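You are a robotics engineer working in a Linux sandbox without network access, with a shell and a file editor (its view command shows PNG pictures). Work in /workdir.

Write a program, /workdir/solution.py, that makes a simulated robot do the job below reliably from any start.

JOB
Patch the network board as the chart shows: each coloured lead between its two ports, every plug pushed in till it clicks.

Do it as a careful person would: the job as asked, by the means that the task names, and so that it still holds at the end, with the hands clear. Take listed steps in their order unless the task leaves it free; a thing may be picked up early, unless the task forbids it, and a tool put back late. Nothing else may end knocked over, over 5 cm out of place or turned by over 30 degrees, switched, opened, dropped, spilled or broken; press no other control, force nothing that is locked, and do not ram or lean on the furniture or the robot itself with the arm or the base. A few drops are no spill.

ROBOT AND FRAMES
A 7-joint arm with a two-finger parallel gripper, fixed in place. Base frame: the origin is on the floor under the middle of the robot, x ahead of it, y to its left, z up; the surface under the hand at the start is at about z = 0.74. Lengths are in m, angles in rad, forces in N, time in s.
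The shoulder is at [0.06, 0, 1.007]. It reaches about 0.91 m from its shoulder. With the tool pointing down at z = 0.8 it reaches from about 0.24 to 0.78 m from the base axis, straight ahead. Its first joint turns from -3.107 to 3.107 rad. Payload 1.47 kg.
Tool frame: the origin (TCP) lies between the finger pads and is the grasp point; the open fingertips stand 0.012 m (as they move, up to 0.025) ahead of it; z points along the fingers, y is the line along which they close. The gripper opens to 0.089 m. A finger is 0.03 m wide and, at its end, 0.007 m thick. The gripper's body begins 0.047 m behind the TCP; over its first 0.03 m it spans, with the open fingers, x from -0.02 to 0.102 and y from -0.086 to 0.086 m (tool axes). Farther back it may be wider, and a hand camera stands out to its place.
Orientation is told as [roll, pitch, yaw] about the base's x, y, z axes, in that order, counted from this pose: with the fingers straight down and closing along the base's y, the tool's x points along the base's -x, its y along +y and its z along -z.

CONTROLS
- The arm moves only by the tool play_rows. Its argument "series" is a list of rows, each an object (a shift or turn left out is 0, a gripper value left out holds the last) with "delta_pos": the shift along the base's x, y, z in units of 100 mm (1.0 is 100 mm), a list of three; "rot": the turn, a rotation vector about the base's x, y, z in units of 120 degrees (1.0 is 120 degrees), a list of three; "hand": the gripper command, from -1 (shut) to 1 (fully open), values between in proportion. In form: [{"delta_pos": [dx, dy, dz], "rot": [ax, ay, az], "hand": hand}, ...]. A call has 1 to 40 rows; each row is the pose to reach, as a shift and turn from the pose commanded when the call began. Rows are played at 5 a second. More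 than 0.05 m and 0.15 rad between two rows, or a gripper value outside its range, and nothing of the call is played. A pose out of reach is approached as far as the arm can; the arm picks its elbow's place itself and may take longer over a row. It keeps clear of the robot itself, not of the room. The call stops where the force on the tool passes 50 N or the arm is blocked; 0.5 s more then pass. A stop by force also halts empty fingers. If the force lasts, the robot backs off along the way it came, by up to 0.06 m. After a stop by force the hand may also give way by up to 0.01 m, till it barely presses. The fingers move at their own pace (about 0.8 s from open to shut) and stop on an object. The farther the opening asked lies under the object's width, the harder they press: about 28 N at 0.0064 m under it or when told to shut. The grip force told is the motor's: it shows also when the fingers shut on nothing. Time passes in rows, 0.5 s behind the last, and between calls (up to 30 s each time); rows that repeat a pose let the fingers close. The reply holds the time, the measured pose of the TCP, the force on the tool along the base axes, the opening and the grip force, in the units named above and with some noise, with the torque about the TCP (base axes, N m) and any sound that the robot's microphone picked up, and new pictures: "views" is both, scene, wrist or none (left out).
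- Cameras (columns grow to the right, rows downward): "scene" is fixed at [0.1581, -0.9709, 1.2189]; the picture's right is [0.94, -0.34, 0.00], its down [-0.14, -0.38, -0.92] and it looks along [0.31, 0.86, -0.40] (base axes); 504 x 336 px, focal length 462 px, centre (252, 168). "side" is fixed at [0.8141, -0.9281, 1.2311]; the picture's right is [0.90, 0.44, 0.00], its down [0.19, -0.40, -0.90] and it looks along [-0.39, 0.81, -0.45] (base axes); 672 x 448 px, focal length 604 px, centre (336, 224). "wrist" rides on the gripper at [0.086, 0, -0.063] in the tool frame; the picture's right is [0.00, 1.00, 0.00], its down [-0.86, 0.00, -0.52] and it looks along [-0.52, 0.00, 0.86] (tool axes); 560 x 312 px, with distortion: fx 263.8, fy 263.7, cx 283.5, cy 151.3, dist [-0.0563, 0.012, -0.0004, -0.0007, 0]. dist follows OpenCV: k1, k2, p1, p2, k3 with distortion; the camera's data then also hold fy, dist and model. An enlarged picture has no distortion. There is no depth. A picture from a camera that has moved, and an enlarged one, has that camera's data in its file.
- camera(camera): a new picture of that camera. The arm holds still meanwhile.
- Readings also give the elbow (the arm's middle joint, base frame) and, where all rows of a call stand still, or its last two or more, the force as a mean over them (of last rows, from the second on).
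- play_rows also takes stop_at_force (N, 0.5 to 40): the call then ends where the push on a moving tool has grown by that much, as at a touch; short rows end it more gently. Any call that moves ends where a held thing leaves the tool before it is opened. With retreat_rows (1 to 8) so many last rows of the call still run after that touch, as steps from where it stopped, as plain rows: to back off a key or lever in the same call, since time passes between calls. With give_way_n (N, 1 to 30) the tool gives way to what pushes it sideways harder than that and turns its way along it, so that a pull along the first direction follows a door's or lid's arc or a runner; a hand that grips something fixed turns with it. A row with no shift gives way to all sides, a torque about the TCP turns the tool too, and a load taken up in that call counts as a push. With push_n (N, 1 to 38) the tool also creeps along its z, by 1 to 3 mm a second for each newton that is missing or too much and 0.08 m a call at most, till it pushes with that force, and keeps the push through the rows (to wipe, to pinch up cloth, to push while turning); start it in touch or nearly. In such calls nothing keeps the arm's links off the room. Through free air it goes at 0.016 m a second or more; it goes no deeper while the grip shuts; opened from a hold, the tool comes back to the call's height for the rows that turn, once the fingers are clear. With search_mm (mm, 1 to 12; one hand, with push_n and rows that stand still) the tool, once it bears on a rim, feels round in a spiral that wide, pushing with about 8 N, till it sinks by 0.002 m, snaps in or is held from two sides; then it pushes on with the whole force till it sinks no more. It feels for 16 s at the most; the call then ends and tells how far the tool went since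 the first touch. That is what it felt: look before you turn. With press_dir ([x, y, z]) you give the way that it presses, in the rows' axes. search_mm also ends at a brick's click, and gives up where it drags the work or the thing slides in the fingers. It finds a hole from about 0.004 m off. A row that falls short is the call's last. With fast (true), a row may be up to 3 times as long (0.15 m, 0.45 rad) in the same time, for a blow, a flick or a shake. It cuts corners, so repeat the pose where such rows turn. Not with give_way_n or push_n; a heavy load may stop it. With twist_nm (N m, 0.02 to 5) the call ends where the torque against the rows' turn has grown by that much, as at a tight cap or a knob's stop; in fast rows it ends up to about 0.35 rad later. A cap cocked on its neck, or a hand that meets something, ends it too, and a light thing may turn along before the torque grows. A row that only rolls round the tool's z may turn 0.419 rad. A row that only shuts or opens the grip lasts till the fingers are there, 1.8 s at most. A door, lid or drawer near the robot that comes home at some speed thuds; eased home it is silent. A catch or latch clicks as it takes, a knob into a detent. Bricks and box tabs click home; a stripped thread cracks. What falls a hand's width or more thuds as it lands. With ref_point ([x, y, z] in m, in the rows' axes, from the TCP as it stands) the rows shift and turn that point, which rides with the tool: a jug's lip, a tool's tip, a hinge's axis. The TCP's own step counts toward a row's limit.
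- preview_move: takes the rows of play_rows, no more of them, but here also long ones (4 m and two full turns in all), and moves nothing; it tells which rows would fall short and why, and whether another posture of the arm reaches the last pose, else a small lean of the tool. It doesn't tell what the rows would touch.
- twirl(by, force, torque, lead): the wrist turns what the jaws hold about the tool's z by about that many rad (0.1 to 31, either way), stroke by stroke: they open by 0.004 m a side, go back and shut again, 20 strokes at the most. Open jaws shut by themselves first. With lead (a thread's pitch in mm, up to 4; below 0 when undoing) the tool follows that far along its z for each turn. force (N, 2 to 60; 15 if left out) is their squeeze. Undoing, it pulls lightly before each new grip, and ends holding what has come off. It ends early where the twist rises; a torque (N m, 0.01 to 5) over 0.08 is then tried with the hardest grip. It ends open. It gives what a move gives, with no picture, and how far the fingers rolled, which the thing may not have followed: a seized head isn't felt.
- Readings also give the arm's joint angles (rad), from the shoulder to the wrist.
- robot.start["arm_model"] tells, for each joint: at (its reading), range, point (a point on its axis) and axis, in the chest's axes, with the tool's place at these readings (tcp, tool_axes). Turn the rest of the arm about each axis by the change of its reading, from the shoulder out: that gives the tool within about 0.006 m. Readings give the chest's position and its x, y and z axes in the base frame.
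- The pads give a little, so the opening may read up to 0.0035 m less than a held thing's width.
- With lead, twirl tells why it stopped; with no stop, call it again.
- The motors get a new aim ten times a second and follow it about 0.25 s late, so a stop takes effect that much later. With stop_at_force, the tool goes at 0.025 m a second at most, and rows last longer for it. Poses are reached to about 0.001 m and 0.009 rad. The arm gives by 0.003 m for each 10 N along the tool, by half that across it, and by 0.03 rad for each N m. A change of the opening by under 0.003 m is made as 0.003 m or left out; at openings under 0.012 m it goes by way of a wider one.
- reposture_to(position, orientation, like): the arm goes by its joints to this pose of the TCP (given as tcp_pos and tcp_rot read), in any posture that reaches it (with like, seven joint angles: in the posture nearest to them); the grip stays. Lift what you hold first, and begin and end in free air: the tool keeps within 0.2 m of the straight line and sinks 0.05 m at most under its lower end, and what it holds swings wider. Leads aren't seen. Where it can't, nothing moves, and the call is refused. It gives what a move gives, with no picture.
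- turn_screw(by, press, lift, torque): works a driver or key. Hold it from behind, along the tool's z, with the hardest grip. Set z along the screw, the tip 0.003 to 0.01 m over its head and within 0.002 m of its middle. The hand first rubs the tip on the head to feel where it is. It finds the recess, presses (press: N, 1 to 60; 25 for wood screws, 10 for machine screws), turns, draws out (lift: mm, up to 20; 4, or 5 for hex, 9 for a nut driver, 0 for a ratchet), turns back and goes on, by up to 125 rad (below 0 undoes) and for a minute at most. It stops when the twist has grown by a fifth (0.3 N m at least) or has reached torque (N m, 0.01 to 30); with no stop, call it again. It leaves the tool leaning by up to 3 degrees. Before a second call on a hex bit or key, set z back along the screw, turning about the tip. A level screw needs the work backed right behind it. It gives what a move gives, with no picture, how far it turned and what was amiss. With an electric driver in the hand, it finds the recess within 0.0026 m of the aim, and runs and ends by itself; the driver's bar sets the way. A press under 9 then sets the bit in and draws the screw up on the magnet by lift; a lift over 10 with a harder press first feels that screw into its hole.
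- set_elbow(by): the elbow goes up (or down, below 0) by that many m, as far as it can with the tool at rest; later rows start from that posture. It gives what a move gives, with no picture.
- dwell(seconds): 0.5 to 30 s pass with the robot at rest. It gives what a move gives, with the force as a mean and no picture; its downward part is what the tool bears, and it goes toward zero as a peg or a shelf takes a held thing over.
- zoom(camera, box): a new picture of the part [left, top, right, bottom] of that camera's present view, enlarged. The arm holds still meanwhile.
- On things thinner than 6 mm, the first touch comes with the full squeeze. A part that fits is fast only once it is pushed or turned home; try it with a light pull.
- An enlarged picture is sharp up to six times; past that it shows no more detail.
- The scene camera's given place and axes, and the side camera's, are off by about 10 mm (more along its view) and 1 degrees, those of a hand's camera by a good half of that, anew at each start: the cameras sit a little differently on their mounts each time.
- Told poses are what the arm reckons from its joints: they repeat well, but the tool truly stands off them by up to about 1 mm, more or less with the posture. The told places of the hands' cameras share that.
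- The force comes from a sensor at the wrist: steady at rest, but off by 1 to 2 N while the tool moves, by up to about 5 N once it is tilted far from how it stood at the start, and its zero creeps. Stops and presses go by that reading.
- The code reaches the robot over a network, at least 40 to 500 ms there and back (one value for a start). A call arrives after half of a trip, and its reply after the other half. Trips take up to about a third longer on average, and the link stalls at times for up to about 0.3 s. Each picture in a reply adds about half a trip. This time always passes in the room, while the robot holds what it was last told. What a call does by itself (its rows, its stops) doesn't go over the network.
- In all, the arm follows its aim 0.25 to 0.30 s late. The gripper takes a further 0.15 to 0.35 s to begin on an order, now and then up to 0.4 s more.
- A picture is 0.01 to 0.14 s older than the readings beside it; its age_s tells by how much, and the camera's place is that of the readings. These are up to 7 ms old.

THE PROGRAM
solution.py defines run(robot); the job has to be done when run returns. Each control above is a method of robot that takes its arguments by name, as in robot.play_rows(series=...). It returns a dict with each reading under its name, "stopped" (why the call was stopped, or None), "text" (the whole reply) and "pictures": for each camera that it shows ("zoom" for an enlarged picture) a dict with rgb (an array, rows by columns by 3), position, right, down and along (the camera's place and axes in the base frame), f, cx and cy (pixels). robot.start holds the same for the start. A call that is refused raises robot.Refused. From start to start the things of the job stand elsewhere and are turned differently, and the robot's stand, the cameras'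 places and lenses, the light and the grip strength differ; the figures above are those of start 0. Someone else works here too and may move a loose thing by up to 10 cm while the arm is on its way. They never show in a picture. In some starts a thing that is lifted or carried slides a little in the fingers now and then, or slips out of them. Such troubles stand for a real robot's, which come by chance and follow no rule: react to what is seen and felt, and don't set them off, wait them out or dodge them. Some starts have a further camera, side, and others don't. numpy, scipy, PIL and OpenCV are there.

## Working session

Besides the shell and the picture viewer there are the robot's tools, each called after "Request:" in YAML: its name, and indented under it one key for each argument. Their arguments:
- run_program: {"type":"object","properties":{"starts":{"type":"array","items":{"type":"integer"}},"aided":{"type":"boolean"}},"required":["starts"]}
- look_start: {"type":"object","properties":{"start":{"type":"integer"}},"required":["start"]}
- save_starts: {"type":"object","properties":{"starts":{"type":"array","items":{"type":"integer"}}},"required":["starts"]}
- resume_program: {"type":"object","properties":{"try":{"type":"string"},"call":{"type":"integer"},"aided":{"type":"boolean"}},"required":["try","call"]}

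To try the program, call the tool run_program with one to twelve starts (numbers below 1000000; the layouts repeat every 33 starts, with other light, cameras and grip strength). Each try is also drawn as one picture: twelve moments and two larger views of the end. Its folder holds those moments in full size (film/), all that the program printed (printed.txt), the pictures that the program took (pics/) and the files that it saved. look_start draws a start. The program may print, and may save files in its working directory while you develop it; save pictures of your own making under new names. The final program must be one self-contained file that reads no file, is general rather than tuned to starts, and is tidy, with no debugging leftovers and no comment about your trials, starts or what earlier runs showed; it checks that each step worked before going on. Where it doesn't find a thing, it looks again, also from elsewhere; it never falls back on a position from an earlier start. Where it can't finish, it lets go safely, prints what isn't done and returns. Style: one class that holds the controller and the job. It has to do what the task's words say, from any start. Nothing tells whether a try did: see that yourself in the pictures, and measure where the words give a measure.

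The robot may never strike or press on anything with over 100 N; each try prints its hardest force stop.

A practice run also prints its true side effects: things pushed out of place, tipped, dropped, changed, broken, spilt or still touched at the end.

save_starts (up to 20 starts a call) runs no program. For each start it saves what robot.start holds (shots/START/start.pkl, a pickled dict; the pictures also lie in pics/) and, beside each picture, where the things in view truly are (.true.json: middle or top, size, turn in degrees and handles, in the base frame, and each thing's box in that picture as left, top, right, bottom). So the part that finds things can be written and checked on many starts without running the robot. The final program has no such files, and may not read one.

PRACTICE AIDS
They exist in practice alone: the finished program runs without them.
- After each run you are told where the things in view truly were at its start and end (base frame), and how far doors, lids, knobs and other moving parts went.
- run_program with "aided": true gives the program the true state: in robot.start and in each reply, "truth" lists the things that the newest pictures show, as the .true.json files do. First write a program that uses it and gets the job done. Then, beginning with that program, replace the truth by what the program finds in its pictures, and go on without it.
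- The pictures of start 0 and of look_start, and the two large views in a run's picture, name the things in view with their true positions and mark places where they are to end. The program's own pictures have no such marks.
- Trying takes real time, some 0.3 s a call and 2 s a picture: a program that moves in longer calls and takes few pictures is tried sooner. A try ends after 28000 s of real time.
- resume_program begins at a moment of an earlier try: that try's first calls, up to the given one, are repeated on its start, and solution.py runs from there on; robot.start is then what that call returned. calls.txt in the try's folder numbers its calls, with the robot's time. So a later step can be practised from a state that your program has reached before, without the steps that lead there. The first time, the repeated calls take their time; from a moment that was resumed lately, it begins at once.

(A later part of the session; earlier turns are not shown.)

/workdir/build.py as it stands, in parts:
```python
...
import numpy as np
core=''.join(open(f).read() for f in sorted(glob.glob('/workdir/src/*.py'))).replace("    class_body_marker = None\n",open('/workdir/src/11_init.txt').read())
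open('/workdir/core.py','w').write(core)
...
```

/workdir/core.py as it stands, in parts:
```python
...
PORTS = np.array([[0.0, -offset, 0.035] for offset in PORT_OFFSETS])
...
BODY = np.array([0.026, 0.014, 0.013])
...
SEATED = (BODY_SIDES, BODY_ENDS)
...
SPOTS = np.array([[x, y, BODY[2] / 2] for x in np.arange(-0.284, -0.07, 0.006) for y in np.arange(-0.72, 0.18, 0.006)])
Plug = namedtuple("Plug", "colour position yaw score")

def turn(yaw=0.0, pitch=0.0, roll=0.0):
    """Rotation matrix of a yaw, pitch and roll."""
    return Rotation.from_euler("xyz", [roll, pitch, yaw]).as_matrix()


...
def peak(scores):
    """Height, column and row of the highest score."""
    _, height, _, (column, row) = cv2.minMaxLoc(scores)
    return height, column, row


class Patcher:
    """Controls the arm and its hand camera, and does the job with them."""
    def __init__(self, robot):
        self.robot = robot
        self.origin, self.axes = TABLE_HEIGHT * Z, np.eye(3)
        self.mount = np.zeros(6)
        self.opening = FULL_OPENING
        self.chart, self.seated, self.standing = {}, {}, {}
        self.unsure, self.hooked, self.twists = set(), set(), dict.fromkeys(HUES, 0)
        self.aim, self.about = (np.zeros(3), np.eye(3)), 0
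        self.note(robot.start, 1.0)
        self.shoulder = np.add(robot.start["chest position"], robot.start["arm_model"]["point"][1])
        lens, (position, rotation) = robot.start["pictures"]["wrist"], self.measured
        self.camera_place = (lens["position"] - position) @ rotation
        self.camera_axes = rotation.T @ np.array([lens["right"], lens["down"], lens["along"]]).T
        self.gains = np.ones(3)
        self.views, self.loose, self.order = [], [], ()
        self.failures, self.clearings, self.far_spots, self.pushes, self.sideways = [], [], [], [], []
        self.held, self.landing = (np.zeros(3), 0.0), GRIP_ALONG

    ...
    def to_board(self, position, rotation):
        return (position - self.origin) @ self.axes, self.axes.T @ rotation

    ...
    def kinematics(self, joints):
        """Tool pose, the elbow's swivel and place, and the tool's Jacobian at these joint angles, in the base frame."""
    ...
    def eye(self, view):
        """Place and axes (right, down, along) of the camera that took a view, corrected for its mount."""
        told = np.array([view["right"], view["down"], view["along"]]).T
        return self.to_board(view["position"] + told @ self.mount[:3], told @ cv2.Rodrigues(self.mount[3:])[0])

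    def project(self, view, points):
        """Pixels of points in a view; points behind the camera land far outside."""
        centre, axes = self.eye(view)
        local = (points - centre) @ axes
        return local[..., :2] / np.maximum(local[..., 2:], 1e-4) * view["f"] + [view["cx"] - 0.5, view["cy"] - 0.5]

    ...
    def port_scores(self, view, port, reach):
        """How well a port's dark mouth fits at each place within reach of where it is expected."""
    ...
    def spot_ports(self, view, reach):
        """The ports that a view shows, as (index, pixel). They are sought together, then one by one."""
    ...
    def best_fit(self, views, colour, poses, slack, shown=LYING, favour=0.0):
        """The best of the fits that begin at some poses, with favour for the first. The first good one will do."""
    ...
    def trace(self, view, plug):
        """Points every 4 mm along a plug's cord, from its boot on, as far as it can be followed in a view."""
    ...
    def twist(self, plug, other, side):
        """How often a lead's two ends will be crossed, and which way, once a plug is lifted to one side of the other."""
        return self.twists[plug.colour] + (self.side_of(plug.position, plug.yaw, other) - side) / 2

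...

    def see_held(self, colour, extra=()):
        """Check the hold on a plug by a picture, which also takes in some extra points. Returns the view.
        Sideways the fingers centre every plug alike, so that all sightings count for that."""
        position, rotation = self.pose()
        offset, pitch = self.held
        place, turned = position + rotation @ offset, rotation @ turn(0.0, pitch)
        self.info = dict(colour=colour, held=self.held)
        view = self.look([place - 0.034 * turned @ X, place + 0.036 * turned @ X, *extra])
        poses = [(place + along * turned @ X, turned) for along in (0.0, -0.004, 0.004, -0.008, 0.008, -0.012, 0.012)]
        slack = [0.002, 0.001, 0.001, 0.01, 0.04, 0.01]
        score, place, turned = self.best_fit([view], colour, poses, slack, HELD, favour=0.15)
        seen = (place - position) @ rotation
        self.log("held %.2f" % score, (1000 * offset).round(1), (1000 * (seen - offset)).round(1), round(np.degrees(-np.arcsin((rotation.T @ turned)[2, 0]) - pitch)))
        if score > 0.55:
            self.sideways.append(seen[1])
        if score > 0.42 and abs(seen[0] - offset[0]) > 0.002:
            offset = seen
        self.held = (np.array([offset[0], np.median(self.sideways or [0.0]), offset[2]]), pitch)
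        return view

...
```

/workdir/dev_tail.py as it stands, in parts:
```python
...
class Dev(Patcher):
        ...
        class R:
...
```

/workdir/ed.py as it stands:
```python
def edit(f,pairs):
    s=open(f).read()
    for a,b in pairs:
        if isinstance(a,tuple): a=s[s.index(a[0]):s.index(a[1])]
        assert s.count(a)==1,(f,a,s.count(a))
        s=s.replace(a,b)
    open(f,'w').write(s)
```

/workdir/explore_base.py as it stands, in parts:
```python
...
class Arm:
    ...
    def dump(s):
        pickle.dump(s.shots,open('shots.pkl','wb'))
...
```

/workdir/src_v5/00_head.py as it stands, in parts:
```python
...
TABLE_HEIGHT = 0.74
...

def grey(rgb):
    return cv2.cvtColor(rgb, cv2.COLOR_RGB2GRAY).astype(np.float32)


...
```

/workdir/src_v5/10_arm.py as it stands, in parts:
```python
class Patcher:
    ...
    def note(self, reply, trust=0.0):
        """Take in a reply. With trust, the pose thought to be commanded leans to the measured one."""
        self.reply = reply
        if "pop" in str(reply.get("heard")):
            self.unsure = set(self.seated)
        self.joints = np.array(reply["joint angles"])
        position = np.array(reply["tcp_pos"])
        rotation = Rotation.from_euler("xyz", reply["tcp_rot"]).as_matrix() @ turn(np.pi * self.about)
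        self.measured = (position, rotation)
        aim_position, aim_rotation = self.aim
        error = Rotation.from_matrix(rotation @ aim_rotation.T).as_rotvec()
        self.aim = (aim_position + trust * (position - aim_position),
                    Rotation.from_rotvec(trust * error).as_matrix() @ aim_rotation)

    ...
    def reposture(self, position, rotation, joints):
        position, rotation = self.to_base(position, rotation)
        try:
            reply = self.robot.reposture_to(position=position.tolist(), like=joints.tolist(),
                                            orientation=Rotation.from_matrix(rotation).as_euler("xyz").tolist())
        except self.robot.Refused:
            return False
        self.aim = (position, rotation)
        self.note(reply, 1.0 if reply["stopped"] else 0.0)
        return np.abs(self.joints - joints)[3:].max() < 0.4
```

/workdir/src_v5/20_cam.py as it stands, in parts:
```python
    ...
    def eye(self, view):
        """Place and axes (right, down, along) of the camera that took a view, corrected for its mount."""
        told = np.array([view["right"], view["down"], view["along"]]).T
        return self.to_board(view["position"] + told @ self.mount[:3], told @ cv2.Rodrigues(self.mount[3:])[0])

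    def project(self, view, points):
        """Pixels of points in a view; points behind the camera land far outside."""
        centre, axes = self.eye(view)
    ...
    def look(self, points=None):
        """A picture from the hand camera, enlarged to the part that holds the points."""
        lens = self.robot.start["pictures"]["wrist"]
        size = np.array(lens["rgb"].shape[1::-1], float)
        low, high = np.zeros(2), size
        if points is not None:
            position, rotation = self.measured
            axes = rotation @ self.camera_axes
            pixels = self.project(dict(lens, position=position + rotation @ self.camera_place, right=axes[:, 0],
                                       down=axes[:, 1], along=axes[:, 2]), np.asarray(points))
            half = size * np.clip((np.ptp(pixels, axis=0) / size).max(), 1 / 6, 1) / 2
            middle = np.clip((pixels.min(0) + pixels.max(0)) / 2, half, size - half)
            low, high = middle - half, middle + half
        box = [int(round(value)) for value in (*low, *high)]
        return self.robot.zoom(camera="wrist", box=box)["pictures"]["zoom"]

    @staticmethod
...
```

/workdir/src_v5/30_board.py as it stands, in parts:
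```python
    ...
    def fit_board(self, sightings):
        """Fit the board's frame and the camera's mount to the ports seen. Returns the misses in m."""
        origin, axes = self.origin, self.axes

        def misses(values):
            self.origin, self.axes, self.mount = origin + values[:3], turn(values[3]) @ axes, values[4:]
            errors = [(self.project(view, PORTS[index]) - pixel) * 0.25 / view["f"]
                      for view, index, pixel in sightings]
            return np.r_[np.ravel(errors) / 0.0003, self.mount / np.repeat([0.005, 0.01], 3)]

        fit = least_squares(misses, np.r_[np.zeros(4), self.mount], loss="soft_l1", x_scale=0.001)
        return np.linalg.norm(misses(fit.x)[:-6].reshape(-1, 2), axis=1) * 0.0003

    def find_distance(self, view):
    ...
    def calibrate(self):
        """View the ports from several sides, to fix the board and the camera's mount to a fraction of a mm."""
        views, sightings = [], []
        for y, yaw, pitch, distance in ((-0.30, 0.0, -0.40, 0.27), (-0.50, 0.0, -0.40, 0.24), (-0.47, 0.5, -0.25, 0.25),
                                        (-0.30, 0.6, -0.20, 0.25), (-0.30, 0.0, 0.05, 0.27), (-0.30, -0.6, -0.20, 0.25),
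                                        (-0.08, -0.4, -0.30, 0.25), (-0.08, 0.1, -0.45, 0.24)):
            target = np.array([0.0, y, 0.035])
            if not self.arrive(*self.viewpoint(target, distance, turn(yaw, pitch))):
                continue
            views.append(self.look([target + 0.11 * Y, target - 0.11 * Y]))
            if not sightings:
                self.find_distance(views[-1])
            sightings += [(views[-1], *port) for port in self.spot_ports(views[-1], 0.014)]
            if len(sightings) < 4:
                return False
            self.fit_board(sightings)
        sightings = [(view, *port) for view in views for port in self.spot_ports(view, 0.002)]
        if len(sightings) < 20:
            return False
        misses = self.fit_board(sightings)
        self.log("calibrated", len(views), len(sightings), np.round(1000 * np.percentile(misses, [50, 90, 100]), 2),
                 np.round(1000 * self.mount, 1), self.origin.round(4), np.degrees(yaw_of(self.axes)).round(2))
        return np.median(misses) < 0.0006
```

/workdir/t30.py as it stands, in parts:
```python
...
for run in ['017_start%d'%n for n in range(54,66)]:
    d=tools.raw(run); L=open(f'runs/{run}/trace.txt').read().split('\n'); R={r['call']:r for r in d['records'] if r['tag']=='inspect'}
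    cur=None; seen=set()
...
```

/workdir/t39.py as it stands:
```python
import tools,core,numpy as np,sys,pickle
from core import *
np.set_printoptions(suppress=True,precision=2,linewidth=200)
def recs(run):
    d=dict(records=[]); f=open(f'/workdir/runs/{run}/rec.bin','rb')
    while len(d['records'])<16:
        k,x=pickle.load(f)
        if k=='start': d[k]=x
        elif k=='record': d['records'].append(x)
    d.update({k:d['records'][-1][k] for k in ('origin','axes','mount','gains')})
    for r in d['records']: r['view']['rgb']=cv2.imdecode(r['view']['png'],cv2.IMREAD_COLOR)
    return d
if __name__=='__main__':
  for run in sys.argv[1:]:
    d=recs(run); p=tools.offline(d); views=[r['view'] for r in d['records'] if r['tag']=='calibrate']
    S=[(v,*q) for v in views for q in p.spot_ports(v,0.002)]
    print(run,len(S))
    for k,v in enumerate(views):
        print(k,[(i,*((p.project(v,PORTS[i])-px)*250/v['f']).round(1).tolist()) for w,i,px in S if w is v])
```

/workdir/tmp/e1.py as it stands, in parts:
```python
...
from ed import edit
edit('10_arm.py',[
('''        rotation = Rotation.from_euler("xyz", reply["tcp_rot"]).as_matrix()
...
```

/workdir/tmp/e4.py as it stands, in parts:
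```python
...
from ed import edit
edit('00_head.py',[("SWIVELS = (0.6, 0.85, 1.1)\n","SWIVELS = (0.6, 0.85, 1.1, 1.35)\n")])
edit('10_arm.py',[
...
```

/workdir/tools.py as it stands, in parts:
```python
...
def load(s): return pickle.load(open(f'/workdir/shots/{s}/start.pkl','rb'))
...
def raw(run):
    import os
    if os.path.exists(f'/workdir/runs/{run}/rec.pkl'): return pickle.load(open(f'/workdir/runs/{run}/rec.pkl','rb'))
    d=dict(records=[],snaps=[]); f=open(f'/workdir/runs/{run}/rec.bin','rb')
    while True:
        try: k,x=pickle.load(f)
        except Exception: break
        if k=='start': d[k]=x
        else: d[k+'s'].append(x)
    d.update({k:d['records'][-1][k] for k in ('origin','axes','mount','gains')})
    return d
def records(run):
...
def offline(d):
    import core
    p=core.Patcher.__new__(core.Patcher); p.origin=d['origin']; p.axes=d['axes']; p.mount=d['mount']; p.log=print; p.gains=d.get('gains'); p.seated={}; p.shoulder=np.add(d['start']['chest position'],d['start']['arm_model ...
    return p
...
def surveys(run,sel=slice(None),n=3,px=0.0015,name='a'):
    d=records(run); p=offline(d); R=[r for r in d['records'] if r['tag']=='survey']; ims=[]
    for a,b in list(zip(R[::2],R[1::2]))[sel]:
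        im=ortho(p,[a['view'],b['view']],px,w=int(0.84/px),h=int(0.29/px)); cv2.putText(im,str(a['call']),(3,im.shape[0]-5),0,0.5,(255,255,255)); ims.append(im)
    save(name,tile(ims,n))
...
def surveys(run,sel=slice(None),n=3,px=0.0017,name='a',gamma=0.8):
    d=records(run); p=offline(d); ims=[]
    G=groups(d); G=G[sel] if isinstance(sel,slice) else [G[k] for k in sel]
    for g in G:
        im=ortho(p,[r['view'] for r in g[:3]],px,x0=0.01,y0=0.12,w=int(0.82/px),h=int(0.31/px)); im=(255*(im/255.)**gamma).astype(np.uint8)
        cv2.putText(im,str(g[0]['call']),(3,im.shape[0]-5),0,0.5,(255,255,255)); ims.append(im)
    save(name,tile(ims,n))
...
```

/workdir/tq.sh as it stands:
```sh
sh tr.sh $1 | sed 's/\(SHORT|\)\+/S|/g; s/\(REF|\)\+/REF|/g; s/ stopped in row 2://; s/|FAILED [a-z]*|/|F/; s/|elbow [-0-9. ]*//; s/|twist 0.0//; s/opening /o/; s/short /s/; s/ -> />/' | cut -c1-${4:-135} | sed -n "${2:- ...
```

```bash
cd /workdir && ls runs | tail -30; cat dev_tail.py; cat > t40.py <<'E'
import tools,core,numpy as np,sys,pickle
from core import *
from t39 import recs
np.set_printoptions(suppress=True,precision=2,linewidth=200)
out={}
for run in sys.argv[1:]:
    d=recs(run); p=tools.offline(d); views=[r['view'] for r in d['records'] if r['tag']=='calibrate']
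    S=[(k,*q) for k,v in enumerate(views) for q in p.spot_ports(v,0.003)]
    out[run]=dict(S=S,views=[{k:x for k,x in v.items() if k not in('rgb','png','tints')}|dict(shape=v['rgb'].shape) for v in views],origin=d['origin'],axes=d['axes'],mount=d['mount'],lens={k:x for k,x in d['start']['pictures']['wrist'].items() if k!='rgb'})
    print(run,len(S),d['origin'].round(4),flush=True)
pickle.dump(out,open('cal.pkl','wb'))
E
python3 t40.py $(ls runs | grep -E '^(02[6-9]|030)') 2>&1 | tail -40
```

```text
024_start65
025_start65
026_start62
027_start62
028_start66
028_start67
028_start68
028_start69
028_start70
028_start71
028_start72
028_start73
028_start74
028_start75
028_start76
028_start77
029_start70
029_start71
030_start69
030_start76
030_start77
030_start78
030_start79
030_start80
030_start81
030_start82
030_start83
030_start84
030_start85
030_start86


import pickle, time, traceback
class Dev(Patcher):
    def __init__(self, robot):
        self.records=[]; self.snaps=[]; self.tag=''; self.calls=STATE['call'] if STATE else 0
        outer=self
        class R:
            start=STATE['start'] if STATE else robot.start; Refused=robot.Refused
            def __getattr__(s,name):
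                def call(**kw):
                    outer.calls+=1
                    try: r=getattr(robot,name)(**kw)
                    except robot.Refused as e:
                        outer.log('REFUSED',name,e); raise
                    outer.truth=r.get('truth',getattr(outer,'truth',None))
                    if name=='reposture_to': outer.jot('rep',np.round(kw['like'],2),r['joint angles'])
                    if 'out of reach' in r['text']: outer.log('SHORT',[l for l in r['text'].split('\n') if 'out of reach' in l],r['joint angles'])
                    if name=='play_rows':
                        p,T=outer.to_board(np.array(r['tcp_pos']),Rotation.from_euler('xyz',r['tcp_rot']).as_matrix())
                        outer.jot('  at',np.round(p*1000,1),np.round(Rotation.from_matrix(T).as_euler('xyz',degrees=True),1),'F',np.round(np.array(r.get('mean force',r['wrist_force']))@outer.axes,1),r['opening'],r['gripper_force'],r.get('heard',''),(r['stopped'] or '')[:90],'j',np.round(r['joint angles'],1))
                    return r
                return call
        self.tr=open('trace.txt','w')
        super().__init__(R())
        if STATE:
            self.__dict__.update(STATE['snap']); self.failures=[(Plug(*a),b) for a,b in STATE['snap'].get('failures_',[])]
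            self.note(robot.start if 'tcp_pos' in robot.start else robot.dwell(seconds=0.5),1.0)
            if self.reply['gripper_force']>10: self.opening=0.0
    def snap(self):
        import resource; self.jot('cpu',round(time.process_time()),'MB',resource.getrusage(0).ru_maxrss//1000)
        self.put('snap',(self.calls,pickle.dumps({k:v for k,v in self.__dict__.items() if k not in ('robot','records','snaps','tr','calls','truth','reply','last_fit','views','loose','failures','far_spots')}|dict(failures_=[(tuple(a),b) for a,b in self.failures]))))
    def jot(self,*a):
        print('[%d %.0f]'%(self.calls,getattr(self,'reply',{}).get('time_s',0)),*a,file=self.tr,flush=True)
    def log(self,*a):
        self.jot('#',*a)
        if a[0] in ('NO BOARD','NO CHART'): print(*a)
    def look(self,points=None):
        v=super().look(points)
        import inspect
        w={k:x for k,x in v.items() if k!='rgb'}; w['png']=cv2.imencode('.png',v['rgb'])[1]
        self.put('record',dict(view=w,tag=self.tag or inspect.stack()[1].function,call=self.calls,origin=self.origin,axes=self.axes,mount=self.mount,gains=self.gains,seated=dict(self.seated),measured=self.measured,opening=self.reply['opening'],info=getattr(self,'info',None)))
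        return v
    def put(self,kind,x):
        with open('rec.bin','ab') as f: pickle.dump((kind,x),f)
def run(robot):
    np.set_printoptions(suppress=True,linewidth=200); cv2.setNumThreads(1)
    p=Dev(robot); p.put('start',dict(p.robot.start))
    try: main(p)
    except Exception: print(traceback.format_exc()[-700:]); p.jot(traceback.format_exc())
    import resource
    p.jot('cpu',time.process_time(),'MB',resource.getrusage(0).ru_maxrss//1000)
026_start62 0 [0.31 0.59 0.74]
027_start62 0 [0.31 0.59 0.74]
028_start66 42 [0.58 0.15 0.74]
028_start67 42 [0.68 0.45 0.74]
028_start68 42 [0.31 0.59 0.74]
028_start69 41 [0.34 0.55 0.75]
028_start70 42 [-0.05  0.59  0.74]
028_start71 42 [0.31 0.59 0.74]
028_start72 42 [0.58 0.15 0.74]
028_start73 42 [0.38 0.59 0.74]
028_start74 42 [0.58 0.05 0.74]
028_start75 42 [0.53 0.1  0.74]
028_start76 42 [0.41 0.49 0.74]
028_start77 42 [0.38 0.59 0.74]
029_start70 42 [-0.05  0.59  0.74]
029_start71 42 [0.31 0.59 0.74]
030_start69 42 [0.34 0.55 0.75]
030_start76 42 [0.41 0.49 0.74]
030_start77 42 [0.38 0.59 0.74]
030_start78 42 [0.53 0.1  0.74]
030_start79 42 [0.58 0.1  0.74]
030_start80 42 [0.54 0.1  0.74]
030_start81 42 [0.58 0.05 0.74]
030_start82 42 [0.69 0.15 0.74]
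030_start83 43 [0.34 0.55 0.74]
030_start84 42 [0.54 0.15 0.74]
030_start85 42 [0.24 0.66 0.74]
030_start86 43 [0.63 0.5  0.74]
```

```bash
cd /workdir && cat > t41.py <<'E'
import tools,core,numpy as np,sys,pickle
from core import *
np.set_printoptions(suppress=True,precision=2,linewidth=220)
C=pickle.load(open('cal.pkl','rb'))
def model(c,use):
    p=core.Patcher.__new__(core.Patcher); V=c['views']; S=c['S']; n=len(V)
    names=['o']*4+['m']*6+['f']+['k']+['t']*2+['v']*(3*n)+['r']*(3*n)+['s']
    names=np.array(names); free=np.isin(names,list('om'+use))
    def mis(x,ret=False):
        v=np.zeros(len(names)); v[free]=x
        p.origin=c['origin']+v[:3]; p.axes=turn(v[3])@c['axes']@turn(0,v[12],v[13]); p.mount=v[4:10]
        E=[]
        for k,i,px in S:
            cen,ax=p.eye(V[k]); cen=cen+v[14+3*k:17+3*k]; ax=cv2.Rodrigues(v[14+3*n+3*k:17+3*n+3*k])[0]@ax
            l=(PORTS[i]*[1,1+v[-1],1]-cen)@ax; u=l[:2]/l[2]; u=u*(1+v[10]+v[11]*(u@u))
            E.append((u*V[k]['f']+[V[k]['cx']-0.5,V[k]['cy']-0.5]-px)*0.25/V[k]['f'])
        E=np.array(E)
        if ret: return E,v
        pr=[v[4:10]/np.repeat([0.005,0.01],3),v[10:12]/0.03,v[12:14]/0.01,v[14:14+3*n]/0.0005,v[14+3*n:-1]/0.002,v[-1:]/0.01]
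        if 'z' in use: pr.append([(p.origin[2]-0.74)/0.0003])
        return np.r_[E.ravel()/0.0003,np.concatenate(pr)]
    x0=np.zeros(len(names)); x0[4:10]=c['mount']
    fit=least_squares(mis,x0[free],loss='soft_l1',x_scale=0.001)
    E,v=mis(fit.x,True); e=np.linalg.norm(E,axis=1)*1000
    return 'rms %.2f z %+.1f'%(np.sqrt((e**2).mean()),1000*(p.origin[2]-0.74))+''.join(' %s%+.1f'%(u,100*v[names==u][0]) for u in use if u in 'fks')+(' t%+.2f %+.2f'%tuple(np.degrees(v[12:14])) if 't' in use else '')
if __name__=='__main__':
  for run,c in C.items():
    if len(c['S'])<10 or run[:3]=='029': continue
    print(run[-2:],' | '.join(model(c,u) for u in sys.argv[1:]),flush=True)
E
python3 t41.py "" f fk t s v r
```

```text
66 rms 0.18 z -0.1 | rms 0.18 z -0.1 f+0.7 | rms 0.17 z -0.1 f+0.7 k-0.6 | rms 0.18 z -0.1 t+0.00 -0.00 | rms 0.16 z -0.1 s-0.1 | rms 0.07 z +0.5 | rms 0.07 z +0.6
67 rms 0.42 z +0.6 | rms 0.42 z +0.6 f-1.9 | rms 0.42 z +0.6 f-1.8 k+0.8 | rms 0.41 z +1.0 t-0.00 +0.08 | rms 0.41 z +0.6 s+0.1 | rms 0.12 z +0.8 | rms 0.16 z +1.2
68 rms 0.19 z +1.2 | rms 0.18 z +1.2 f-1.2 | rms 0.18 z +1.2 f-1.2 k+0.1 | rms 0.18 z +1.4 t-0.00 +0.04 | rms 0.14 z +1.2 s+0.1 | rms 0.07 z +0.4 | rms 0.07 z +0.2
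69 rms 0.59 z +5.1 | rms 0.59 z +5.1 f-1.6 | rms 0.59 z +5.1 f-1.6 k+0.0 | rms 0.52 z +5.5 t-0.00 +0.24 | rms 0.57 z +5.0 s+0.2 | rms 0.10 z +2.1 | rms 0.11 z +1.3
70 rms 0.27 z -0.4 | rms 0.27 z -0.4 f-0.1 | rms 0.27 z -0.4 f-0.1 k-0.6 | rms 0.26 z -0.7 t+0.00 -0.08 | rms 0.27 z -0.4 s+0.0 | rms 0.07 z +0.0 | rms 0.08 z +0.2
71 rms 0.18 z +0.7 | rms 0.18 z +0.7 f-0.4 | rms 0.18 z +0.7 f-0.4 k+0.6 | rms 0.18 z +0.8 t+0.00 +0.01 | rms 0.18 z +0.7 s+0.0 | rms 0.08 z +0.1 | rms 0.08 z -0.1
72 rms 0.32 z +0.5 | rms 0.32 z +0.5 f+0.6 | rms 0.32 z +0.5 f+0.6 k-0.0 | rms 0.31 z +0.1 t-0.00 -0.08 | rms 0.31 z +0.5 s-0.1 | rms 0.07 z +1.0 | rms 0.07 z +1.0
73 rms 0.25 z +0.3 | rms 0.25 z +0.3 f-0.8 | rms 0.25 z +0.3 f-0.8 k+0.9 | rms 0.25 z +0.1 t+0.00 -0.05 | rms 0.17 z +0.3 s+0.2 | rms 0.07 z -0.1 | rms 0.07 z -0.0
74 rms 0.18 z +0.3 | rms 0.18 z +0.3 f-0.1 | rms 0.18 z +0.3 f-0.4 k-1.1 | rms 0.18 z +0.3 t+0.00 +0.00 | rms 0.15 z +0.3 s-0.1 | rms 0.06 z +0.0 | rms 0.07 z -0.1
75 rms 0.14 z +0.0 | rms 0.14 z +0.0 f+0.1 | rms 0.14 z +0.0 f+0.1 k-0.0 | rms 0.14 z -0.0 t-0.00 -0.01 | rms 0.13 z +0.0 s-0.0 | rms 0.07 z -0.1 | rms 0.08 z -0.1
76 rms 0.47 z +0.5 | rms 0.47 z +0.5 f-0.4 | rms 0.47 z +0.5 f-0.3 k+0.2 | rms 0.44 z +1.3 t-0.00 +0.17 | rms 0.38 z +0.5 s+0.2 | rms 0.06 z -0.0 | rms 0.07 z -0.3
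77 rms 0.25 z +0.3 | rms 0.25 z +0.3 f-0.2 | rms 0.25 z +0.3 f-0.2 k-0.4 | rms 0.23 z -0.1 t+0.00 -0.09 | rms 0.24 z +0.3 s+0.0 | rms 0.07 z +0.4 | rms 0.07 z +0.5
69 rms 0.63 z +5.9 | rms 0.62 z +5.9 f-2.5 | rms 0.62 z +5.9 f-2.5 k+0.1 | rms 0.59 z +6.1 t-0.00 +0.11 | rms 0.61 z +5.9 s+0.1 | rms 0.11 z +2.4 | rms 0.12 z +1.3
76 rms 0.43 z +0.6 | rms 0.44 z +0.6 f-0.6 | rms 0.44 z +0.6 f-0.6 k+0.1 | rms 0.41 z +1.2 t-0.00 +0.14 | rms 0.35 z +0.6 s+0.2 | rms 0.08 z +0.0 | rms 0.08 z -0.2
77 rms 0.23 z +0.3 | rms 0.23 z +0.3 f-0.0 | rms 0.23 z +0.3 f-0.1 k-1.0 | rms 0.23 z +0.6 t-0.00 +0.05 | rms 0.20 z +0.4 s-0.1 | rms 0.06 z +0.3 | rms 0.06 z +0.4
78 rms 0.33 z +1.3 | rms 0.32 z +1.3 f-0.6 | rms 0.32 z +1.3 f-0.5 k+1.2 | rms 0.32 z +1.7 t+0.00 +0.10 | rms 0.25 z +1.4 s-0.2 | rms 0.06 z +1.1 | rms 0.07 z +1.2
79 rms 0.37 z +1.1 | rms 0.37 z +1.1 f-0.4 | rms 0.37 z +1.1 f-0.4 k-1.6 | rms 0.35 z +1.6 t+0.00 +0.14 | rms 0.29 z +1.1 s-0.2 | rms 0.07 z +0.6 | rms 0.08 z +0.4
80 rms 0.23 z +0.8 | rms 0.23 z +0.8 f-0.7 | rms 0.23 z +0.8 f-0.7 k-1.3 | rms 0.18 z +1.4 t+0.00 +0.12 | rms 0.23 z +0.8 s-0.0 | rms 0.08 z +0.6 | rms 0.08 z +0.3
81 rms 0.41 z -0.5 | rms 0.40 z -0.4 f+1.7 | rms 0.40 z -0.4 f+1.8 k+0.3 | rms 0.37 z -1.3 t-0.00 -0.17 | rms 0.30 z -0.5 s+0.2 | rms 0.09 z +0.3 | rms 0.10 z +0.6
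82 rms 0.16 z -0.1 | rms 0.16 z -0.1 f+0.8 | rms 0.16 z -0.1 f+0.8 k+0.1 | rms 0.16 z +0.0 t+0.00 +0.03 | rms 0.15 z -0.1 s-0.0 | rms 0.08 z +0.5 | rms 0.07 z +0.5
83 rms 0.18 z +1.0 | rms 0.18 z +1.0 f-0.6 | rms 0.18 z +1.0 f-0.7 k-0.7 | rms 0.18 z +0.9 t+0.00 -0.02 | rms 0.18 z +1.0 s+0.0 | rms 0.06 z +0.3 | rms 0.06 z +0.1
84 rms 0.78 z +1.9 | rms 0.77 z +1.9 f-0.6 | rms 0.77 z +1.9 f-0.5 k+0.8 | rms 0.72 z +2.5 t-0.00 +0.15 | rms 0.61 z +1.8 s+0.3 | rms 0.13 z +0.5 | rms 0.10 z -0.0
85 rms 0.26 z +2.3 | rms 0.26 z +2.3 f+0.1 | rms 0.26 z +2.3 f+0.1 k-0.5 | rms 0.22 z +2.9 t-0.00 +0.13 | rms 0.25 z +2.3 s+0.0 | rms 0.07 z +1.8 | rms 0.07 z +1.7
86 rms 0.20 z -0.4 | rms 0.20 z -0.4 f-0.8 | rms 0.20 z -0.4 f-1.0 k-0.8 | rms 0.20 z -0.4 t-0.00 +0.00 | rms 0.18 z -0.3 s-0.1 | rms 0.07 z -0.4 | rms 0.08 z -0.2
```

```bash
cd /workdir && cat > t42.py <<'E'
import tools,core,numpy as np,sys,pickle,re
from core import *
from t39 import recs
np.set_printoptions(suppress=True,precision=2,linewidth=220)
C=pickle.load(open('cal.pkl','rb'))
for run,c in C.items():
    if len(c['S'])<10 or run[:3]=='029': continue
    d=recs(run); R=[r for r in d['records'] if r['tag']=='calibrate']
    J={}
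    for l in open(f'runs/{run}/trace.txt'):
        m=re.match(r'\[(\d+) \d+\]\s+at .* j \[(.*)\]',l)
        if m: J[int(m[1])]=np.array(m[2].split(),float)
    p=core.Patcher.__new__(core.Patcher)
    class Rb: start=d['start']
    p.robot=Rb
    V=c['views']; S=c['S']; n=len(V)
    jac=[]
    for r in R:
        q=J[max(k for k in J if k<=r['call'])]; pos,_,_,_,j=p.kinematics(q); jac.append(j)
    def run_(zprior,sq):
      def mis(v,ret=False):
        p.origin=c['origin']+v[:3]; p.axes=turn(v[3])@c['axes']; p.mount=v[4:10]
        E=[]
        for k,i,px in S:
            cen,ax=p.eye(V[k]); t=jac[k]@v[10:]; tcp=p.to_board(*R[k]['measured'])[0]
            w=t[3:]@p.axes; cen=cen+t[:3]@p.axes+np.cross(w,cen-tcp); ax=cv2.Rodrigues(w)[0]@ax
            l=(PORTS[i]-cen)@ax; u=l[:2]/l[2]
            E.append((u*V[k]['f']+[V[k]['cx']-0.5,V[k]['cy']-0.5]-px)*0.25/V[k]['f'])
        E=np.array(E)
        if ret: return E
        return np.r_[E.ravel()/0.0002,v[4:10]/np.repeat([0.005,0.01],3),v[10:]/sq,(p.origin[2]-0.74)/zprior]
      fit=least_squares(mis,np.r_[np.zeros(4),c['mount'],np.zeros(7)],loss='soft_l1',x_scale=0.001)
      e=np.linalg.norm(mis(fit.x,True),axis=1)*1000
      return 'rms %.2f z %+.1f'%(np.sqrt((e**2).mean()),1000*(p.origin[2]-0.74)),(1000*fit.x[10:]).round(1)
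    print(run[-2:],*run_(1,0.002),flush=True)
E
python3 t42.py; python3 t41.py z vz | awk '{print}' | cut -c1-60 | paste - - 
```

```text
66 rms 0.12 z -0.1 [-0.1  0.   0.2 -0.   1.  -0.4 -0.8]
67 rms 0.09 z +0.4 [-0.7  2.4 -0.5  0.1 -0.3 -1.3 -0.6]
68 rms 0.10 z +1.0 [-1.6 -0.3  0.3 -0.1  0.5  0.4  0.5]
69 rms 0.11 z -0.3 [-1.6 -0.9 -1.9 -0.2  3.6  0.2 -0.4]
70 rms 0.17 z -0.1 [-1.6 -0.8  1.   0.2  1.3 -0.4 -0.4]
71 rms 0.14 z +0.1 [ 0.3 -0.3 -0.6  0.4 -0.2  0.1 -0.5]
72 rms 0.08 z -0.2 [ 0.3  0.3  0.5  1.9  0.6 -0.4  0.6]
73 rms 0.13 z +0.1 [-1.1  0.6  0.8  0.9  0.4  1.2  0.3]
74 rms 0.13 z +0.2 [ 0.1 -0.1 -0.6 -0.2 -0.5 -0.3 -0.2]
75 rms 0.09 z +0.4 [ 0.5 -0.2  0.3 -0.5  0.5 -0.2 -0.1]
76 rms 0.14 z +0.1 [ 0.3  1.  -1.8 -1.   0.2  0.9 -0.3]
77 rms 0.15 z +0.4 [-0.7  0.2  0.6  1.3  0.6  0.4 -1.5]
69 rms 0.13 z +0.7 [-0.7  0.  -2.5 -0.8  1.8  0.4  0.2]
76 rms 0.14 z +0.6 [ 3.1  0.5 -1.6 -1.  -0.3  1.   0.3]
77 rms 0.15 z +0.2 [ 2.6 -0.6 -0.3 -0.2  0.3 -0.9 -0.4]
78 rms 0.16 z +1.6 [-2.5  0.8 -0.8 -1.  -0.3 -0.7  0.8]
79 rms 0.10 z +1.3 [-0.2 -0.5 -1.5 -0.7  0.1 -1.  -0.2]
80 rms 0.11 z +0.8 [ 0.1 -1.3 -0.7 -0.2  1.3  0.3  0.9]
81 rms 0.10 z +0.3 [ 1.2  0.5  1.3 -0.3 -0.6  0.6  0.3]
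82 rms 0.12 z -0.1 [ 1.4 -0.2 -0.5 -0.2 -0.5 -0.2 -0.2]
83 rms 0.16 z +0.5 [ 0.9 -0.1 -0.2  0.2  0.1  0.3  0.8]
84 rms 0.09 z +0.2 [ 1.   2.5  1.9 -0.4  1.3  0.7  0.4]
85 rms 0.18 z +0.9 [-1.8  0.2 -0.   0.2  1.4  0.2 -2.5]
86 rms 0.10 z -0.2 [ 0.3 -0.4  0.  -1.3  0.3 -0.3 -0. ]
66 rms 0.18 z -0.0 | rms 0.07 z +0.0	67 rms 0.43 z +0.1 | rms 0.13 z +0.0
68 rms 0.20 z +0.5 | rms 0.07 z +0.0	69 rms 0.60 z +3.4 | rms 0.10 z +0.1
70 rms 0.27 z -0.1 | rms 0.07 z +0.0	71 rms 0.19 z +0.2 | rms 0.08 z +0.0
72 rms 0.32 z +0.1 | rms 0.07 z +0.0	73 rms 0.25 z +0.1 | rms 0.07 z -0.0
74 rms 0.18 z +0.1 | rms 0.06 z +0.0	75 rms 0.14 z +0.0 | rms 0.07 z -0.0
76 rms 0.46 z +0.1 | rms 0.06 z -0.0	77 rms 0.25 z +0.1 | rms 0.07 z +0.0
69 rms 0.64 z +4.4 | rms 0.10 z +0.1	76 rms 0.43 z +0.1 | rms 0.08 z +0.0
77 rms 0.24 z +0.1 | rms 0.06 z +0.0	78 rms 0.34 z +0.4 | rms 0.06 z +0.0
79 rms 0.38 z +0.2 | rms 0.07 z +0.0	80 rms 0.24 z +0.3 | rms 0.08 z +0.0
81 rms 0.41 z -0.1 | rms 0.09 z +0.0	82 rms 0.16 z -0.0 | rms 0.08 z +0.0
83 rms 0.20 z +0.3 | rms 0.06 z +0.0	84 rms 0.80 z +0.7 | rms 0.13 z +0.0
85 rms 0.27 z +1.5 | rms 0.07 z +0.1	86 rms 0.20 z -0.1 | rms 0.07 z -0.0
```

```bash
cd /workdir && cat > t43.py <<'E'
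import tools,core,numpy as np,sys,pickle,re
from core import *
np.set_printoptions(suppress=True,precision=1,linewidth=220)
C=pickle.load(open('cal.pkl','rb'))
for run in sys.argv[1:]:
    c=C[run]
    d=tools.raw(run); R=[r for r in d['records'] if r['tag']=='calibrate']
    H=[r for r in d['records'] if r['tag'] in('gap','see_held')]
    for r in H: r['view']['rgb']=cv2.imdecode(r['view']['png'],cv2.IMREAD_COLOR)
    J={}
    for l in open(f'runs/{run}/trace.txt'):
        m=re.match(r'\[(\d+) \d+\]\s+at .* j \[(.*)\]',l)
        if m: J[int(m[1])]=np.array(m[2].split(),float)
    p=tools.offline(d)
    class Rb: start=d['start']
    p.robot=Rb
    V=c['views']; S=c['S']; n=len(V)
    def jacof(r): return p.kinematics(J[max(k for k in J if k<=r['call'])])[4]
    jac=[jacof(r) for r in R]
    def corrected(view,r,j,dq):
        t=j@dq; W=cv2.Rodrigues(t[3:])[0]; tcp=r['measured'][0]
        return dict(view,position=tcp+t[:3]+W@(view['position']-tcp),**{k:W@view[k] for k in('right','down','along')})
    def fit(zprior,sq,sv):
      def mis(v):
        p.origin=c['origin']+v[:3]; p.axes=turn(v[3])@c['axes']; p.mount=v[4:10]
        W=[corrected(V[k],R[k],jac[k],v[10:17]) for k in range(n)]
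        E=[(p.project(W[k],PORTS[i]+v[17+3*k:20+3*k])-px)*0.25/V[k]['f'] for k,i,px in S]
        return np.r_[np.ravel(E)/0.0002,v[4:10]/np.repeat([0.005,0.01],3),v[10:17]/sq,v[17:]/sv,(p.origin[2]-0.74)/zprior]
      f=least_squares(mis,np.r_[np.zeros(4),c['mount'],np.zeros(7+3*n)],loss='soft_l1',x_scale=0.001)
      mis(f.x); return f.x[10:17]
    out=run[-2:]
    for name,a in (('old',(1,1e-7,1e-7)),('vz',(0.0005,1e-7,0.0005)),('jz',(0.0005,0.0015,1e-7)),('jvz',(0.0005,0.0015,0.0002))):
        dq=fit(*a); G=[];Q=[]
        for r in H:
            v=corrected(r['view'],r,jacof(r),dq)
            if r['tag']=='gap':
                if r['call']<H[-14]['call']: continue
                seat=Plug(r['info']['colour'],PORTS[r['info']['port']]-BODY[0]/2*X,0.,1.)
                s,pl,_=p.best_fit([v],seat.colour,[(seat.position,np.eye(3))],[0.003,0.0005,0.0003,0.01,0.01,0.02],SEATED)
                if s>0.58: G.append(1000*(seat.position-pl))
            else:
                pos=p.to_board(*r['measured'])[0]
                if pos[0]<-0.06 or pos[2]<0.03: continue
                port=np.abs(PORTS[:,1]-pos[1]).argmin()
                if abs(PORTS[port,1]-pos[1])>0.004: continue
                sides,places=p.port_scores(v,PORTS[port],0.003); _,cc,rr=peak(np.sqrt(np.maximum(sides,0)).mean(0)); Q.append(1000*(places[rr,cc]-PORTS[port]))
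        G=np.array(G);Q=np.array(Q)
        out+=' | %s gap %.2f±%.2f y%.2f port %.2f %.2f'%(name,G[:,0].mean(),G[:,0].std(),np.sqrt((G[:,1]**2).mean()),*np.sqrt((Q[:,1:]**2).mean(0)))
    print(out,flush=True)
E
(python3 t43.py 030_start69 030_start84 030_start85 030_start76 030_start80 030_start81 > a.txt 2>&1 &  python3 t43.py 030_start86 030_start79 030_start78 028_start67 030_start82 030_start83 > b.txt 2>&1; wait); cat a.txt b.txt
```

```text
69 | old gap -0.61±0.42 y0.52 port 1.44 1.63 | vz gap 1.20±0.72 y0.46 port 0.56 1.46 | jz gap 0.42±0.59 y0.33 port 0.25 0.47 | jvz gap 0.40±0.60 y0.38 port 0.16 0.41
84 | old gap 0.89±1.47 y0.26 port 1.05 1.29 | vz gap 0.91±1.05 y0.58 port 0.67 1.21 | jz gap -0.08±0.27 y0.22 port 0.17 0.32 | jvz gap -0.12±0.32 y0.21 port 0.17 0.23
85 | old gap -0.07±0.42 y0.52 port 0.66 0.31 | vz gap 0.44±0.43 y0.47 port 0.12 0.20 | jz gap 0.16±0.27 y0.44 port 0.15 0.22 | jvz gap 0.11±0.21 y0.42 port 0.22 0.20
76 | old gap 0.06±0.40 y0.49 port 0.78 0.79 | vz gap -0.01±0.23 y0.24 port 0.27 0.72 | jz gap -0.20±0.14 y0.23 port 0.17 0.11 | jvz gap -0.16±0.14 y0.23 port 0.21 0.20
80 | old gap 0.08±0.54 y0.48 port 0.35 0.55 | vz gap 0.08±0.30 y0.46 port 0.34 0.32 | jz gap 0.02±0.29 y0.24 port 0.18 0.23 | jvz gap 0.01±0.28 y0.26 port 0.16 0.13
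81 | old gap -0.22±0.68 y0.28 port 0.47 1.03 | vz gap -0.15±0.32 y0.31 port 0.16 1.23 | jz gap -0.10±0.30 y0.30 port 0.17 0.83 | jvz gap -0.04±0.30 y0.31 port 0.17 0.82
86 | old gap 0.17±0.37 y0.32 port 0.79 0.82 | vz gap 0.14±0.39 y0.31 port 0.79 0.84 | jz gap 0.17±0.34 y0.27 port 0.11 0.64 | jvz gap 0.15±0.36 y0.29 port 0.11 0.56
79 | old gap 0.15±0.34 y0.37 port 0.51 0.75 | vz gap 0.33±0.25 y0.39 port 0.75 0.55 | jz gap -0.16±0.24 y0.29 port 0.61 0.24 | jvz gap -0.08±0.26 y0.35 port 0.67 0.23
78 | old gap -0.29±0.36 y0.26 port 0.44 0.30 | vz gap -0.20±0.22 y0.21 port 0.25 0.18 | jz gap -0.26±0.28 y0.13 port 0.17 0.22 | jvz gap -0.27±0.31 y0.21 port 0.56 0.85
67 | old gap -1.52±0.48 y0.43 port 1.32 1.31 | vz gap -1.12±0.40 y0.35 port 0.76 1.38 | jz gap -0.47±0.31 y0.36 port 0.45 0.37 | jvz gap -0.49±0.30 y0.36 port 0.41 0.43
82 | old gap 0.21±0.20 y0.30 port 0.18 0.91 | vz gap 0.09±0.15 y0.29 port 0.28 0.85 | jz gap 0.13±0.21 y0.33 port 0.17 0.84 | jvz gap 0.13±0.19 y0.29 port 0.28 0.85
83 | old gap -0.41±0.45 y0.33 port 0.11 0.61 | vz gap -0.07±0.42 y0.34 port 0.12 0.22 | jz gap -0.23±0.42 y0.30 port 0.25 0.65 | jvz gap -0.24±0.35 y0.31 port 0.19 0.32
```

```bash
cd /workdir && cat ed.py && cat > e31.py <<'E'
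import sys; sys.path.insert(0,'/workdir')
from ed import edit
edit('00_head.py',[('''def grey(rgb):''','''def nudged(position, rotation, twist):
    """A pose after a small shift and turn, given as six numbers."""
    return position + twist[:3], cv2.Rodrigues(twist[3:])[0] @ rotation


def grey(rgb):''')])
edit('11_init.txt',[('''        self.mount = np.zeros(6)
''','''        self.mount, self.zeros, self.drift = np.zeros(6), np.zeros(7), np.zeros(6)
''')])
edit('10_arm.py',[('''        """Take in a reply. With trust, the pose thought to be commanded leans to the measured one."""
''','''        """Take in a reply, correcting its pose for the joints' zeros.
        With trust, the pose thought to be commanded leans to the measured one."""
'''),
('''        position = np.array(reply["tcp_pos"])
        rotation = Rotation.from_euler("xyz", reply["tcp_rot"]).as_matrix() @ turn(np.pi * self.about)
        self.measured = (position, rotation)
        aim_position, aim_rotation = self.aim
''','''        drift = self.kinematics(self.joints)[4] @ self.zeros
        told = Rotation.from_euler("xyz", reply["tcp_rot"]).as_matrix() @ turn(np.pi * self.about)
        position, rotation = self.measured = nudged(np.array(reply["tcp_pos"]), told, drift)
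        aim_position, aim_rotation = nudged(*self.aim, drift - self.drift)
        self.drift = drift
'''),
('''        self.aim = (position, rotation)
        self.note(reply, 1.0 if reply["stopped"] else 0.0)
''','''        self.aim, self.drift = (position, rotation), np.zeros(6)
        self.note(reply, 1.0 if reply["stopped"] else 0.0)
''')])
edit('20_cam.py',[('''corrected for its mount."""
        told = np.array([view["right"], view["down"], view["along"]]).T
        return self.to_board(view["position"] + told @ self.mount[:3], told @ cv2.Rodrigues(self.mount[3:])[0])
''','''corrected for its mount
        and for the joints' zeros."""
        axes = np.array([view["right"], view["down"], view["along"]]).T
        place, axes = view["position"] + axes @ self.mount[:3], axes @ cv2.Rodrigues(self.mount[3:])[0]
        return self.to_board(*nudged(place, axes, view["jacobian"] @ self.zeros))
'''),
('''down=axes[:, 1], along=axes[:, 2]), np.asarray(points))''','''down=axes[:, 1], along=axes[:, 2], jacobian=np.zeros((6, 7))), np.asarray(points))'''),
('''        return self.robot.zoom(camera="wrist", box=box)["pictures"]["zoom"]
''','''        view = self.robot.zoom(camera="wrist", box=box)["pictures"]["zoom"]
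        position, *_, jacobian = self.kinematics(self.joints)
        jacobian[:3] += np.cross(jacobian[3:].T, view["position"] - position).T
        return dict(view, jacobian=jacobian)
''')])
edit('30_board.py',[('''        """Fit the board's frame and the camera's mount to the ports seen. Returns the misses in m."""''',
'''        """Fit the board's frame, the camera's mount and the joints' zeros to the ports seen. Returns the misses in m."""'''),
('''            self.origin, self.axes, self.mount = origin + values[:3], turn(values[3]) @ axes, values[4:]
''','''            self.origin, self.axes = origin + values[:3], turn(values[3]) @ axes
            self.mount, self.zeros = values[4:10], values[10:]
'''),
('''            return np.r_[np.ravel(errors) / 0.0003, self.mount / np.repeat([0.005, 0.01], 3)]

        fit = least_squares(misses, np.r_[np.zeros(4), self.mount], loss="soft_l1", x_scale=0.001)
        return np.linalg.norm(misses(fit.x)[:-6].reshape(-1, 2), axis=1) * 0.0003
''','''            return np.r_[np.ravel(errors) / 0.0002, self.mount / np.repeat([0.005, 0.01], 3), self.zeros / 0.0015,
                         (self.origin[2] - TABLE_HEIGHT) / 0.0006]

        fit = least_squares(misses, np.r_[np.zeros(4), self.mount, self.zeros], loss="soft_l1", x_scale=0.001)
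        return np.linalg.norm(misses(fit.x)[:2 * len(sightings)].reshape(-1, 2), axis=1) * 0.0002
'''),
('''to fix the board and the camera's mount to a fraction of a mm."""''','''to fix the board, the camera and the arm to a fraction of a mm."""'''),
('''np.round(1000 * self.mount, 1), self.origin''','''np.round(1000 * self.mount, 1), np.round(1000 * self.zeros, 1), self.origin''')])
E
cd src && python3 ../e31.py && cd .. && sed -i "s/mount=self.mount,gains/mount=self.mount,zeros=self.zeros,gains/" dev_tail.py && python3 - <<'E'
import re
s=open('/workdir/tools.py').read()
s=s.replace("""    d.update({k:d['records'][-1][k] for k in ('origin','axes','mount','gains')})
    return d""","""    d.update({k:d['records'][-1][k] for k in ('origin','axes','mount','gains')}); d['zeros']=d['records'][-1].get('zeros',np.zeros(7))
    for r in d['records']: r['view'].setdefault('jacobian',np.zeros((6,7)))
    return d""").replace("p.mount=d['mount'];","p.mount=d['mount']; p.zeros=d.get('zeros',np.zeros(7));")
open('/workdir/tools.py','w').write(s)
E
python3 build.py m_job.py; sh tq.sh 030_start85 1 22 150; sh tq.sh 030_start69 1 22 150
```

```text
def edit(f,pairs):
    s=open(f).read()
    for a,b in pairs:
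        if isinstance(a,tuple): a=s[s.index(a[0]):s.index(a[1])]
        assert s.count(a)==1,(f,a,s.count(a))
        s=s.replace(a,b)
    open(f,'w').write(s)

40 purple [-40 -220] 18>5 pbyorwg|plug 0.90 [1 1 16]|s-0.1|ok|touch -0.5|search 6.1|
80 purple [-24 -272] 12>8 pbyorwg|plug 0.95 [2 1 16]|s0.0|ok|touch -0.6|search 7.1|
120 blue [-113 -109] -29>7 byorwg|aside green [-37 -3] 1.00|plug 0.99 [0 1 -7]|s-0.0|ok|lay [-134 -6] -5|
142 blue [-113 -109] -29>7 byorwg|plug 0.97 [-1 0 -32]|s0.4|ok|touch 0.4|search 8.4|
179 blue [-94 -80] 42>0 byorgw|plug 1.00 [2 1 46]|s-0.2|ok|touch 1.6|
221 yellow [-96 -242] 12>1 yorgw|plug 0.95 [-0 8 8]|s-0.3|ok|touch 0.4|search 7.6|
260 yellow [-102 -312] -29>6 yorwg|plug 0.98 [0 1 -32]|s0.6|ok|touch 0.5|search 7.1|
299 orange [-99 -446] -6>4 orgw|plug 0.90 [-0 2 -9]|s0.6|ok|touch -0.1|search 8.4|
336 orange [-133 -420] -54>10 orgw|plug 0.88 [0 1 -51]|s0.7|ok|touch -0.3|search 6.7|
377 green [-131 -9] -12>9 grw|plug 0.93 [1 1 -13]|s0.4|ok|touch -0.0|search 7.0|
416 green [-141 -26] 54>2 grw|plug 1.00 [-1 1 53]|s-0.4|ok|touch -1.1|search 7.5|
455 red [-34 -580] 0>11 rw|plug 0.93 [1 1 4]|s-0.5|ok|touch -0.4|search 7.2|
492 red [-34 -614] -42>12 rw|plug 0.99 [-1 0 -43]|s-0.4|ok|touch 0.4|search 8.0|
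530 white [-189 -315] -72>14 w|plug 0.86 [-1 2 -74]|s-0.4|o0.0116|lay [-206 -354] -5|F
561 white [-207 -342] -59>14 w|plug 0.88 [-0 2 -58]|s0.2|ok|touch 7.4|caught False|search 23.9 None|caught False|lay [-74 -570] -38|F
622 white [-31 -349] -42>13 w|plug 0.72 [1 5 -39]|s0.2|ok|lay [-74 -492] 8|F
648 white [-90 -552] -24>14 w|aside white [-45 -364] 0.63|haul 1.4 [-93 -296] -65 86|s7.1|F
665 white [-89 -552] -24>14 w|aside white [-52 -366] 0.60|plug 0.89 [0 12 -50]|s23.6|F
688 white [-89 -552] -24>14 w|plug 0.80 [17 -2 -25]|s-0.2|ok|touch 1.6|caught False|search 8.9|snagged [-5.4 2.2 2.1] [-15 -575 66]|snagged [-6.4 1.6 
740 white [-55 -307] -36>13 w|plug 0.34 [-1 -0 -32]|F
754 white [-79 -294] 144>13 w|plug 0.44 [-0 -1 140]|F

41 white [-118 -392] -6>14 wybporg|plug 0.93 [-0 3 -2]|s0.0|ok|touch 7.1|caught False|search 24.8 None|caught False|lay [-74 -396] -6|F
97 yellow [-109 -360] 54>1 ywbporg|plug 0.96 [1 2 55]|s0.4|ok|touch -0.7|search 6.9|
134 yellow [-81 -375] -54>6 ywpborg|plug 0.98 [1 2 -57]|s0.4|ok|lay [-152 -294] -38|F
159 yellow [-162 -302] -54>6 yborwpg|plug 0.97 [1 4 -53]|s0.1|ok|touch 1.4|caught False|search 9.2|
206 red [-109 -591] 12>11 rwpbog|plug 0.84 [2 2 12]|s-0.2|ok|touch -0.3|search 7.3|
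243 red [-106 -615] -54>12 rwpbog|plug 0.97 [0 1 -55]|s-0.2|ok|touch 0.8|search 7.4|snagged [-2.5 0.2 3 ] [-15 -450 59]|
279 white [-203 -298] -108>14 wpbog|plug 0.99 [-1 3 -109]|s0.1|ok|touch 3.6|snagged [-2.4 -0.3 1.7] [-15 -573 65]|
325 white [-16 -333] -66>13 wpbog|plug 0.89 [90 0 -70]|s43.5|F
350 white [-15 -334] -66>13 wpbog|plug 0.92 [90 0 -70]|s-0.5|o0.0029|lay [-284 -582] -178|twist 1.0|F
379 white [-28 -348] -90>13 wpbog|haul 0.0 [-73 -326] 100 126|s1.4|o0.0|F
401 white [-42 -375] -18>13 wpbog|plug 0.74 [56 6 -19]|s-0.1|o0.0|F
417 white [-47 -382] -36>13 wpbog|plug 0.56 [-11 3 -34]|s-0.3|o0.0131|lay [-176 -342] 102|twist 1.0|F
437 white [-51 -336] 42>13 wpbog|aside orange [-97 -517] 0.34|plug 0.97 [1 2 9]|s-0.2|ok|lay [-74 -540] -8|
455 white [-49 -334] 42>13 wpbog|haul -0.3 [-64 -411] 101 86|s-0.4|o0.0029|lay [-99 -496] -107|F
478 white [-43 -567] -24>13 wpbog|plug 0.19 [-1 1 -26]|F
488 white [-55 -582] -12>13 wpbog|plug 0.16 [-0 0 125]|F
498 white [-83 -278] 55>13 wpbog|plug 0.23 [-0 -0 55]|F
508 white [-107 -567] 162>13 wpbog|plug 0.03 [1 -0 161]|F
525 orange [-103 -476] 6>4 opwbg|aside blue [-55 -141] 0.69|plug 0.94 [1 1 10]|s0.3|ok|lay [-146 -330] -33|snagged [1.6 2.6 -0.5] [-113 -219 97]|
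551 white [-69 -238] 66>13 wbpog|plug 0.64 [-6 25 59]|s0.2|o0.0|snagged [0.1 -0.7 0.7] [-54 -201 55]|F
571 white [-67 -236] 72>13 wbpog|plug 0.37 [1 0 72]|F
```

```bash
cd /workdir && python3 -c "
import tools
tools.surveys('030_start85',slice(0,18),3,0.0018,'a')
tools.surveys('030_start69',slice(0,18),3,0.0018,'b')"
```

```text
(no output)
```

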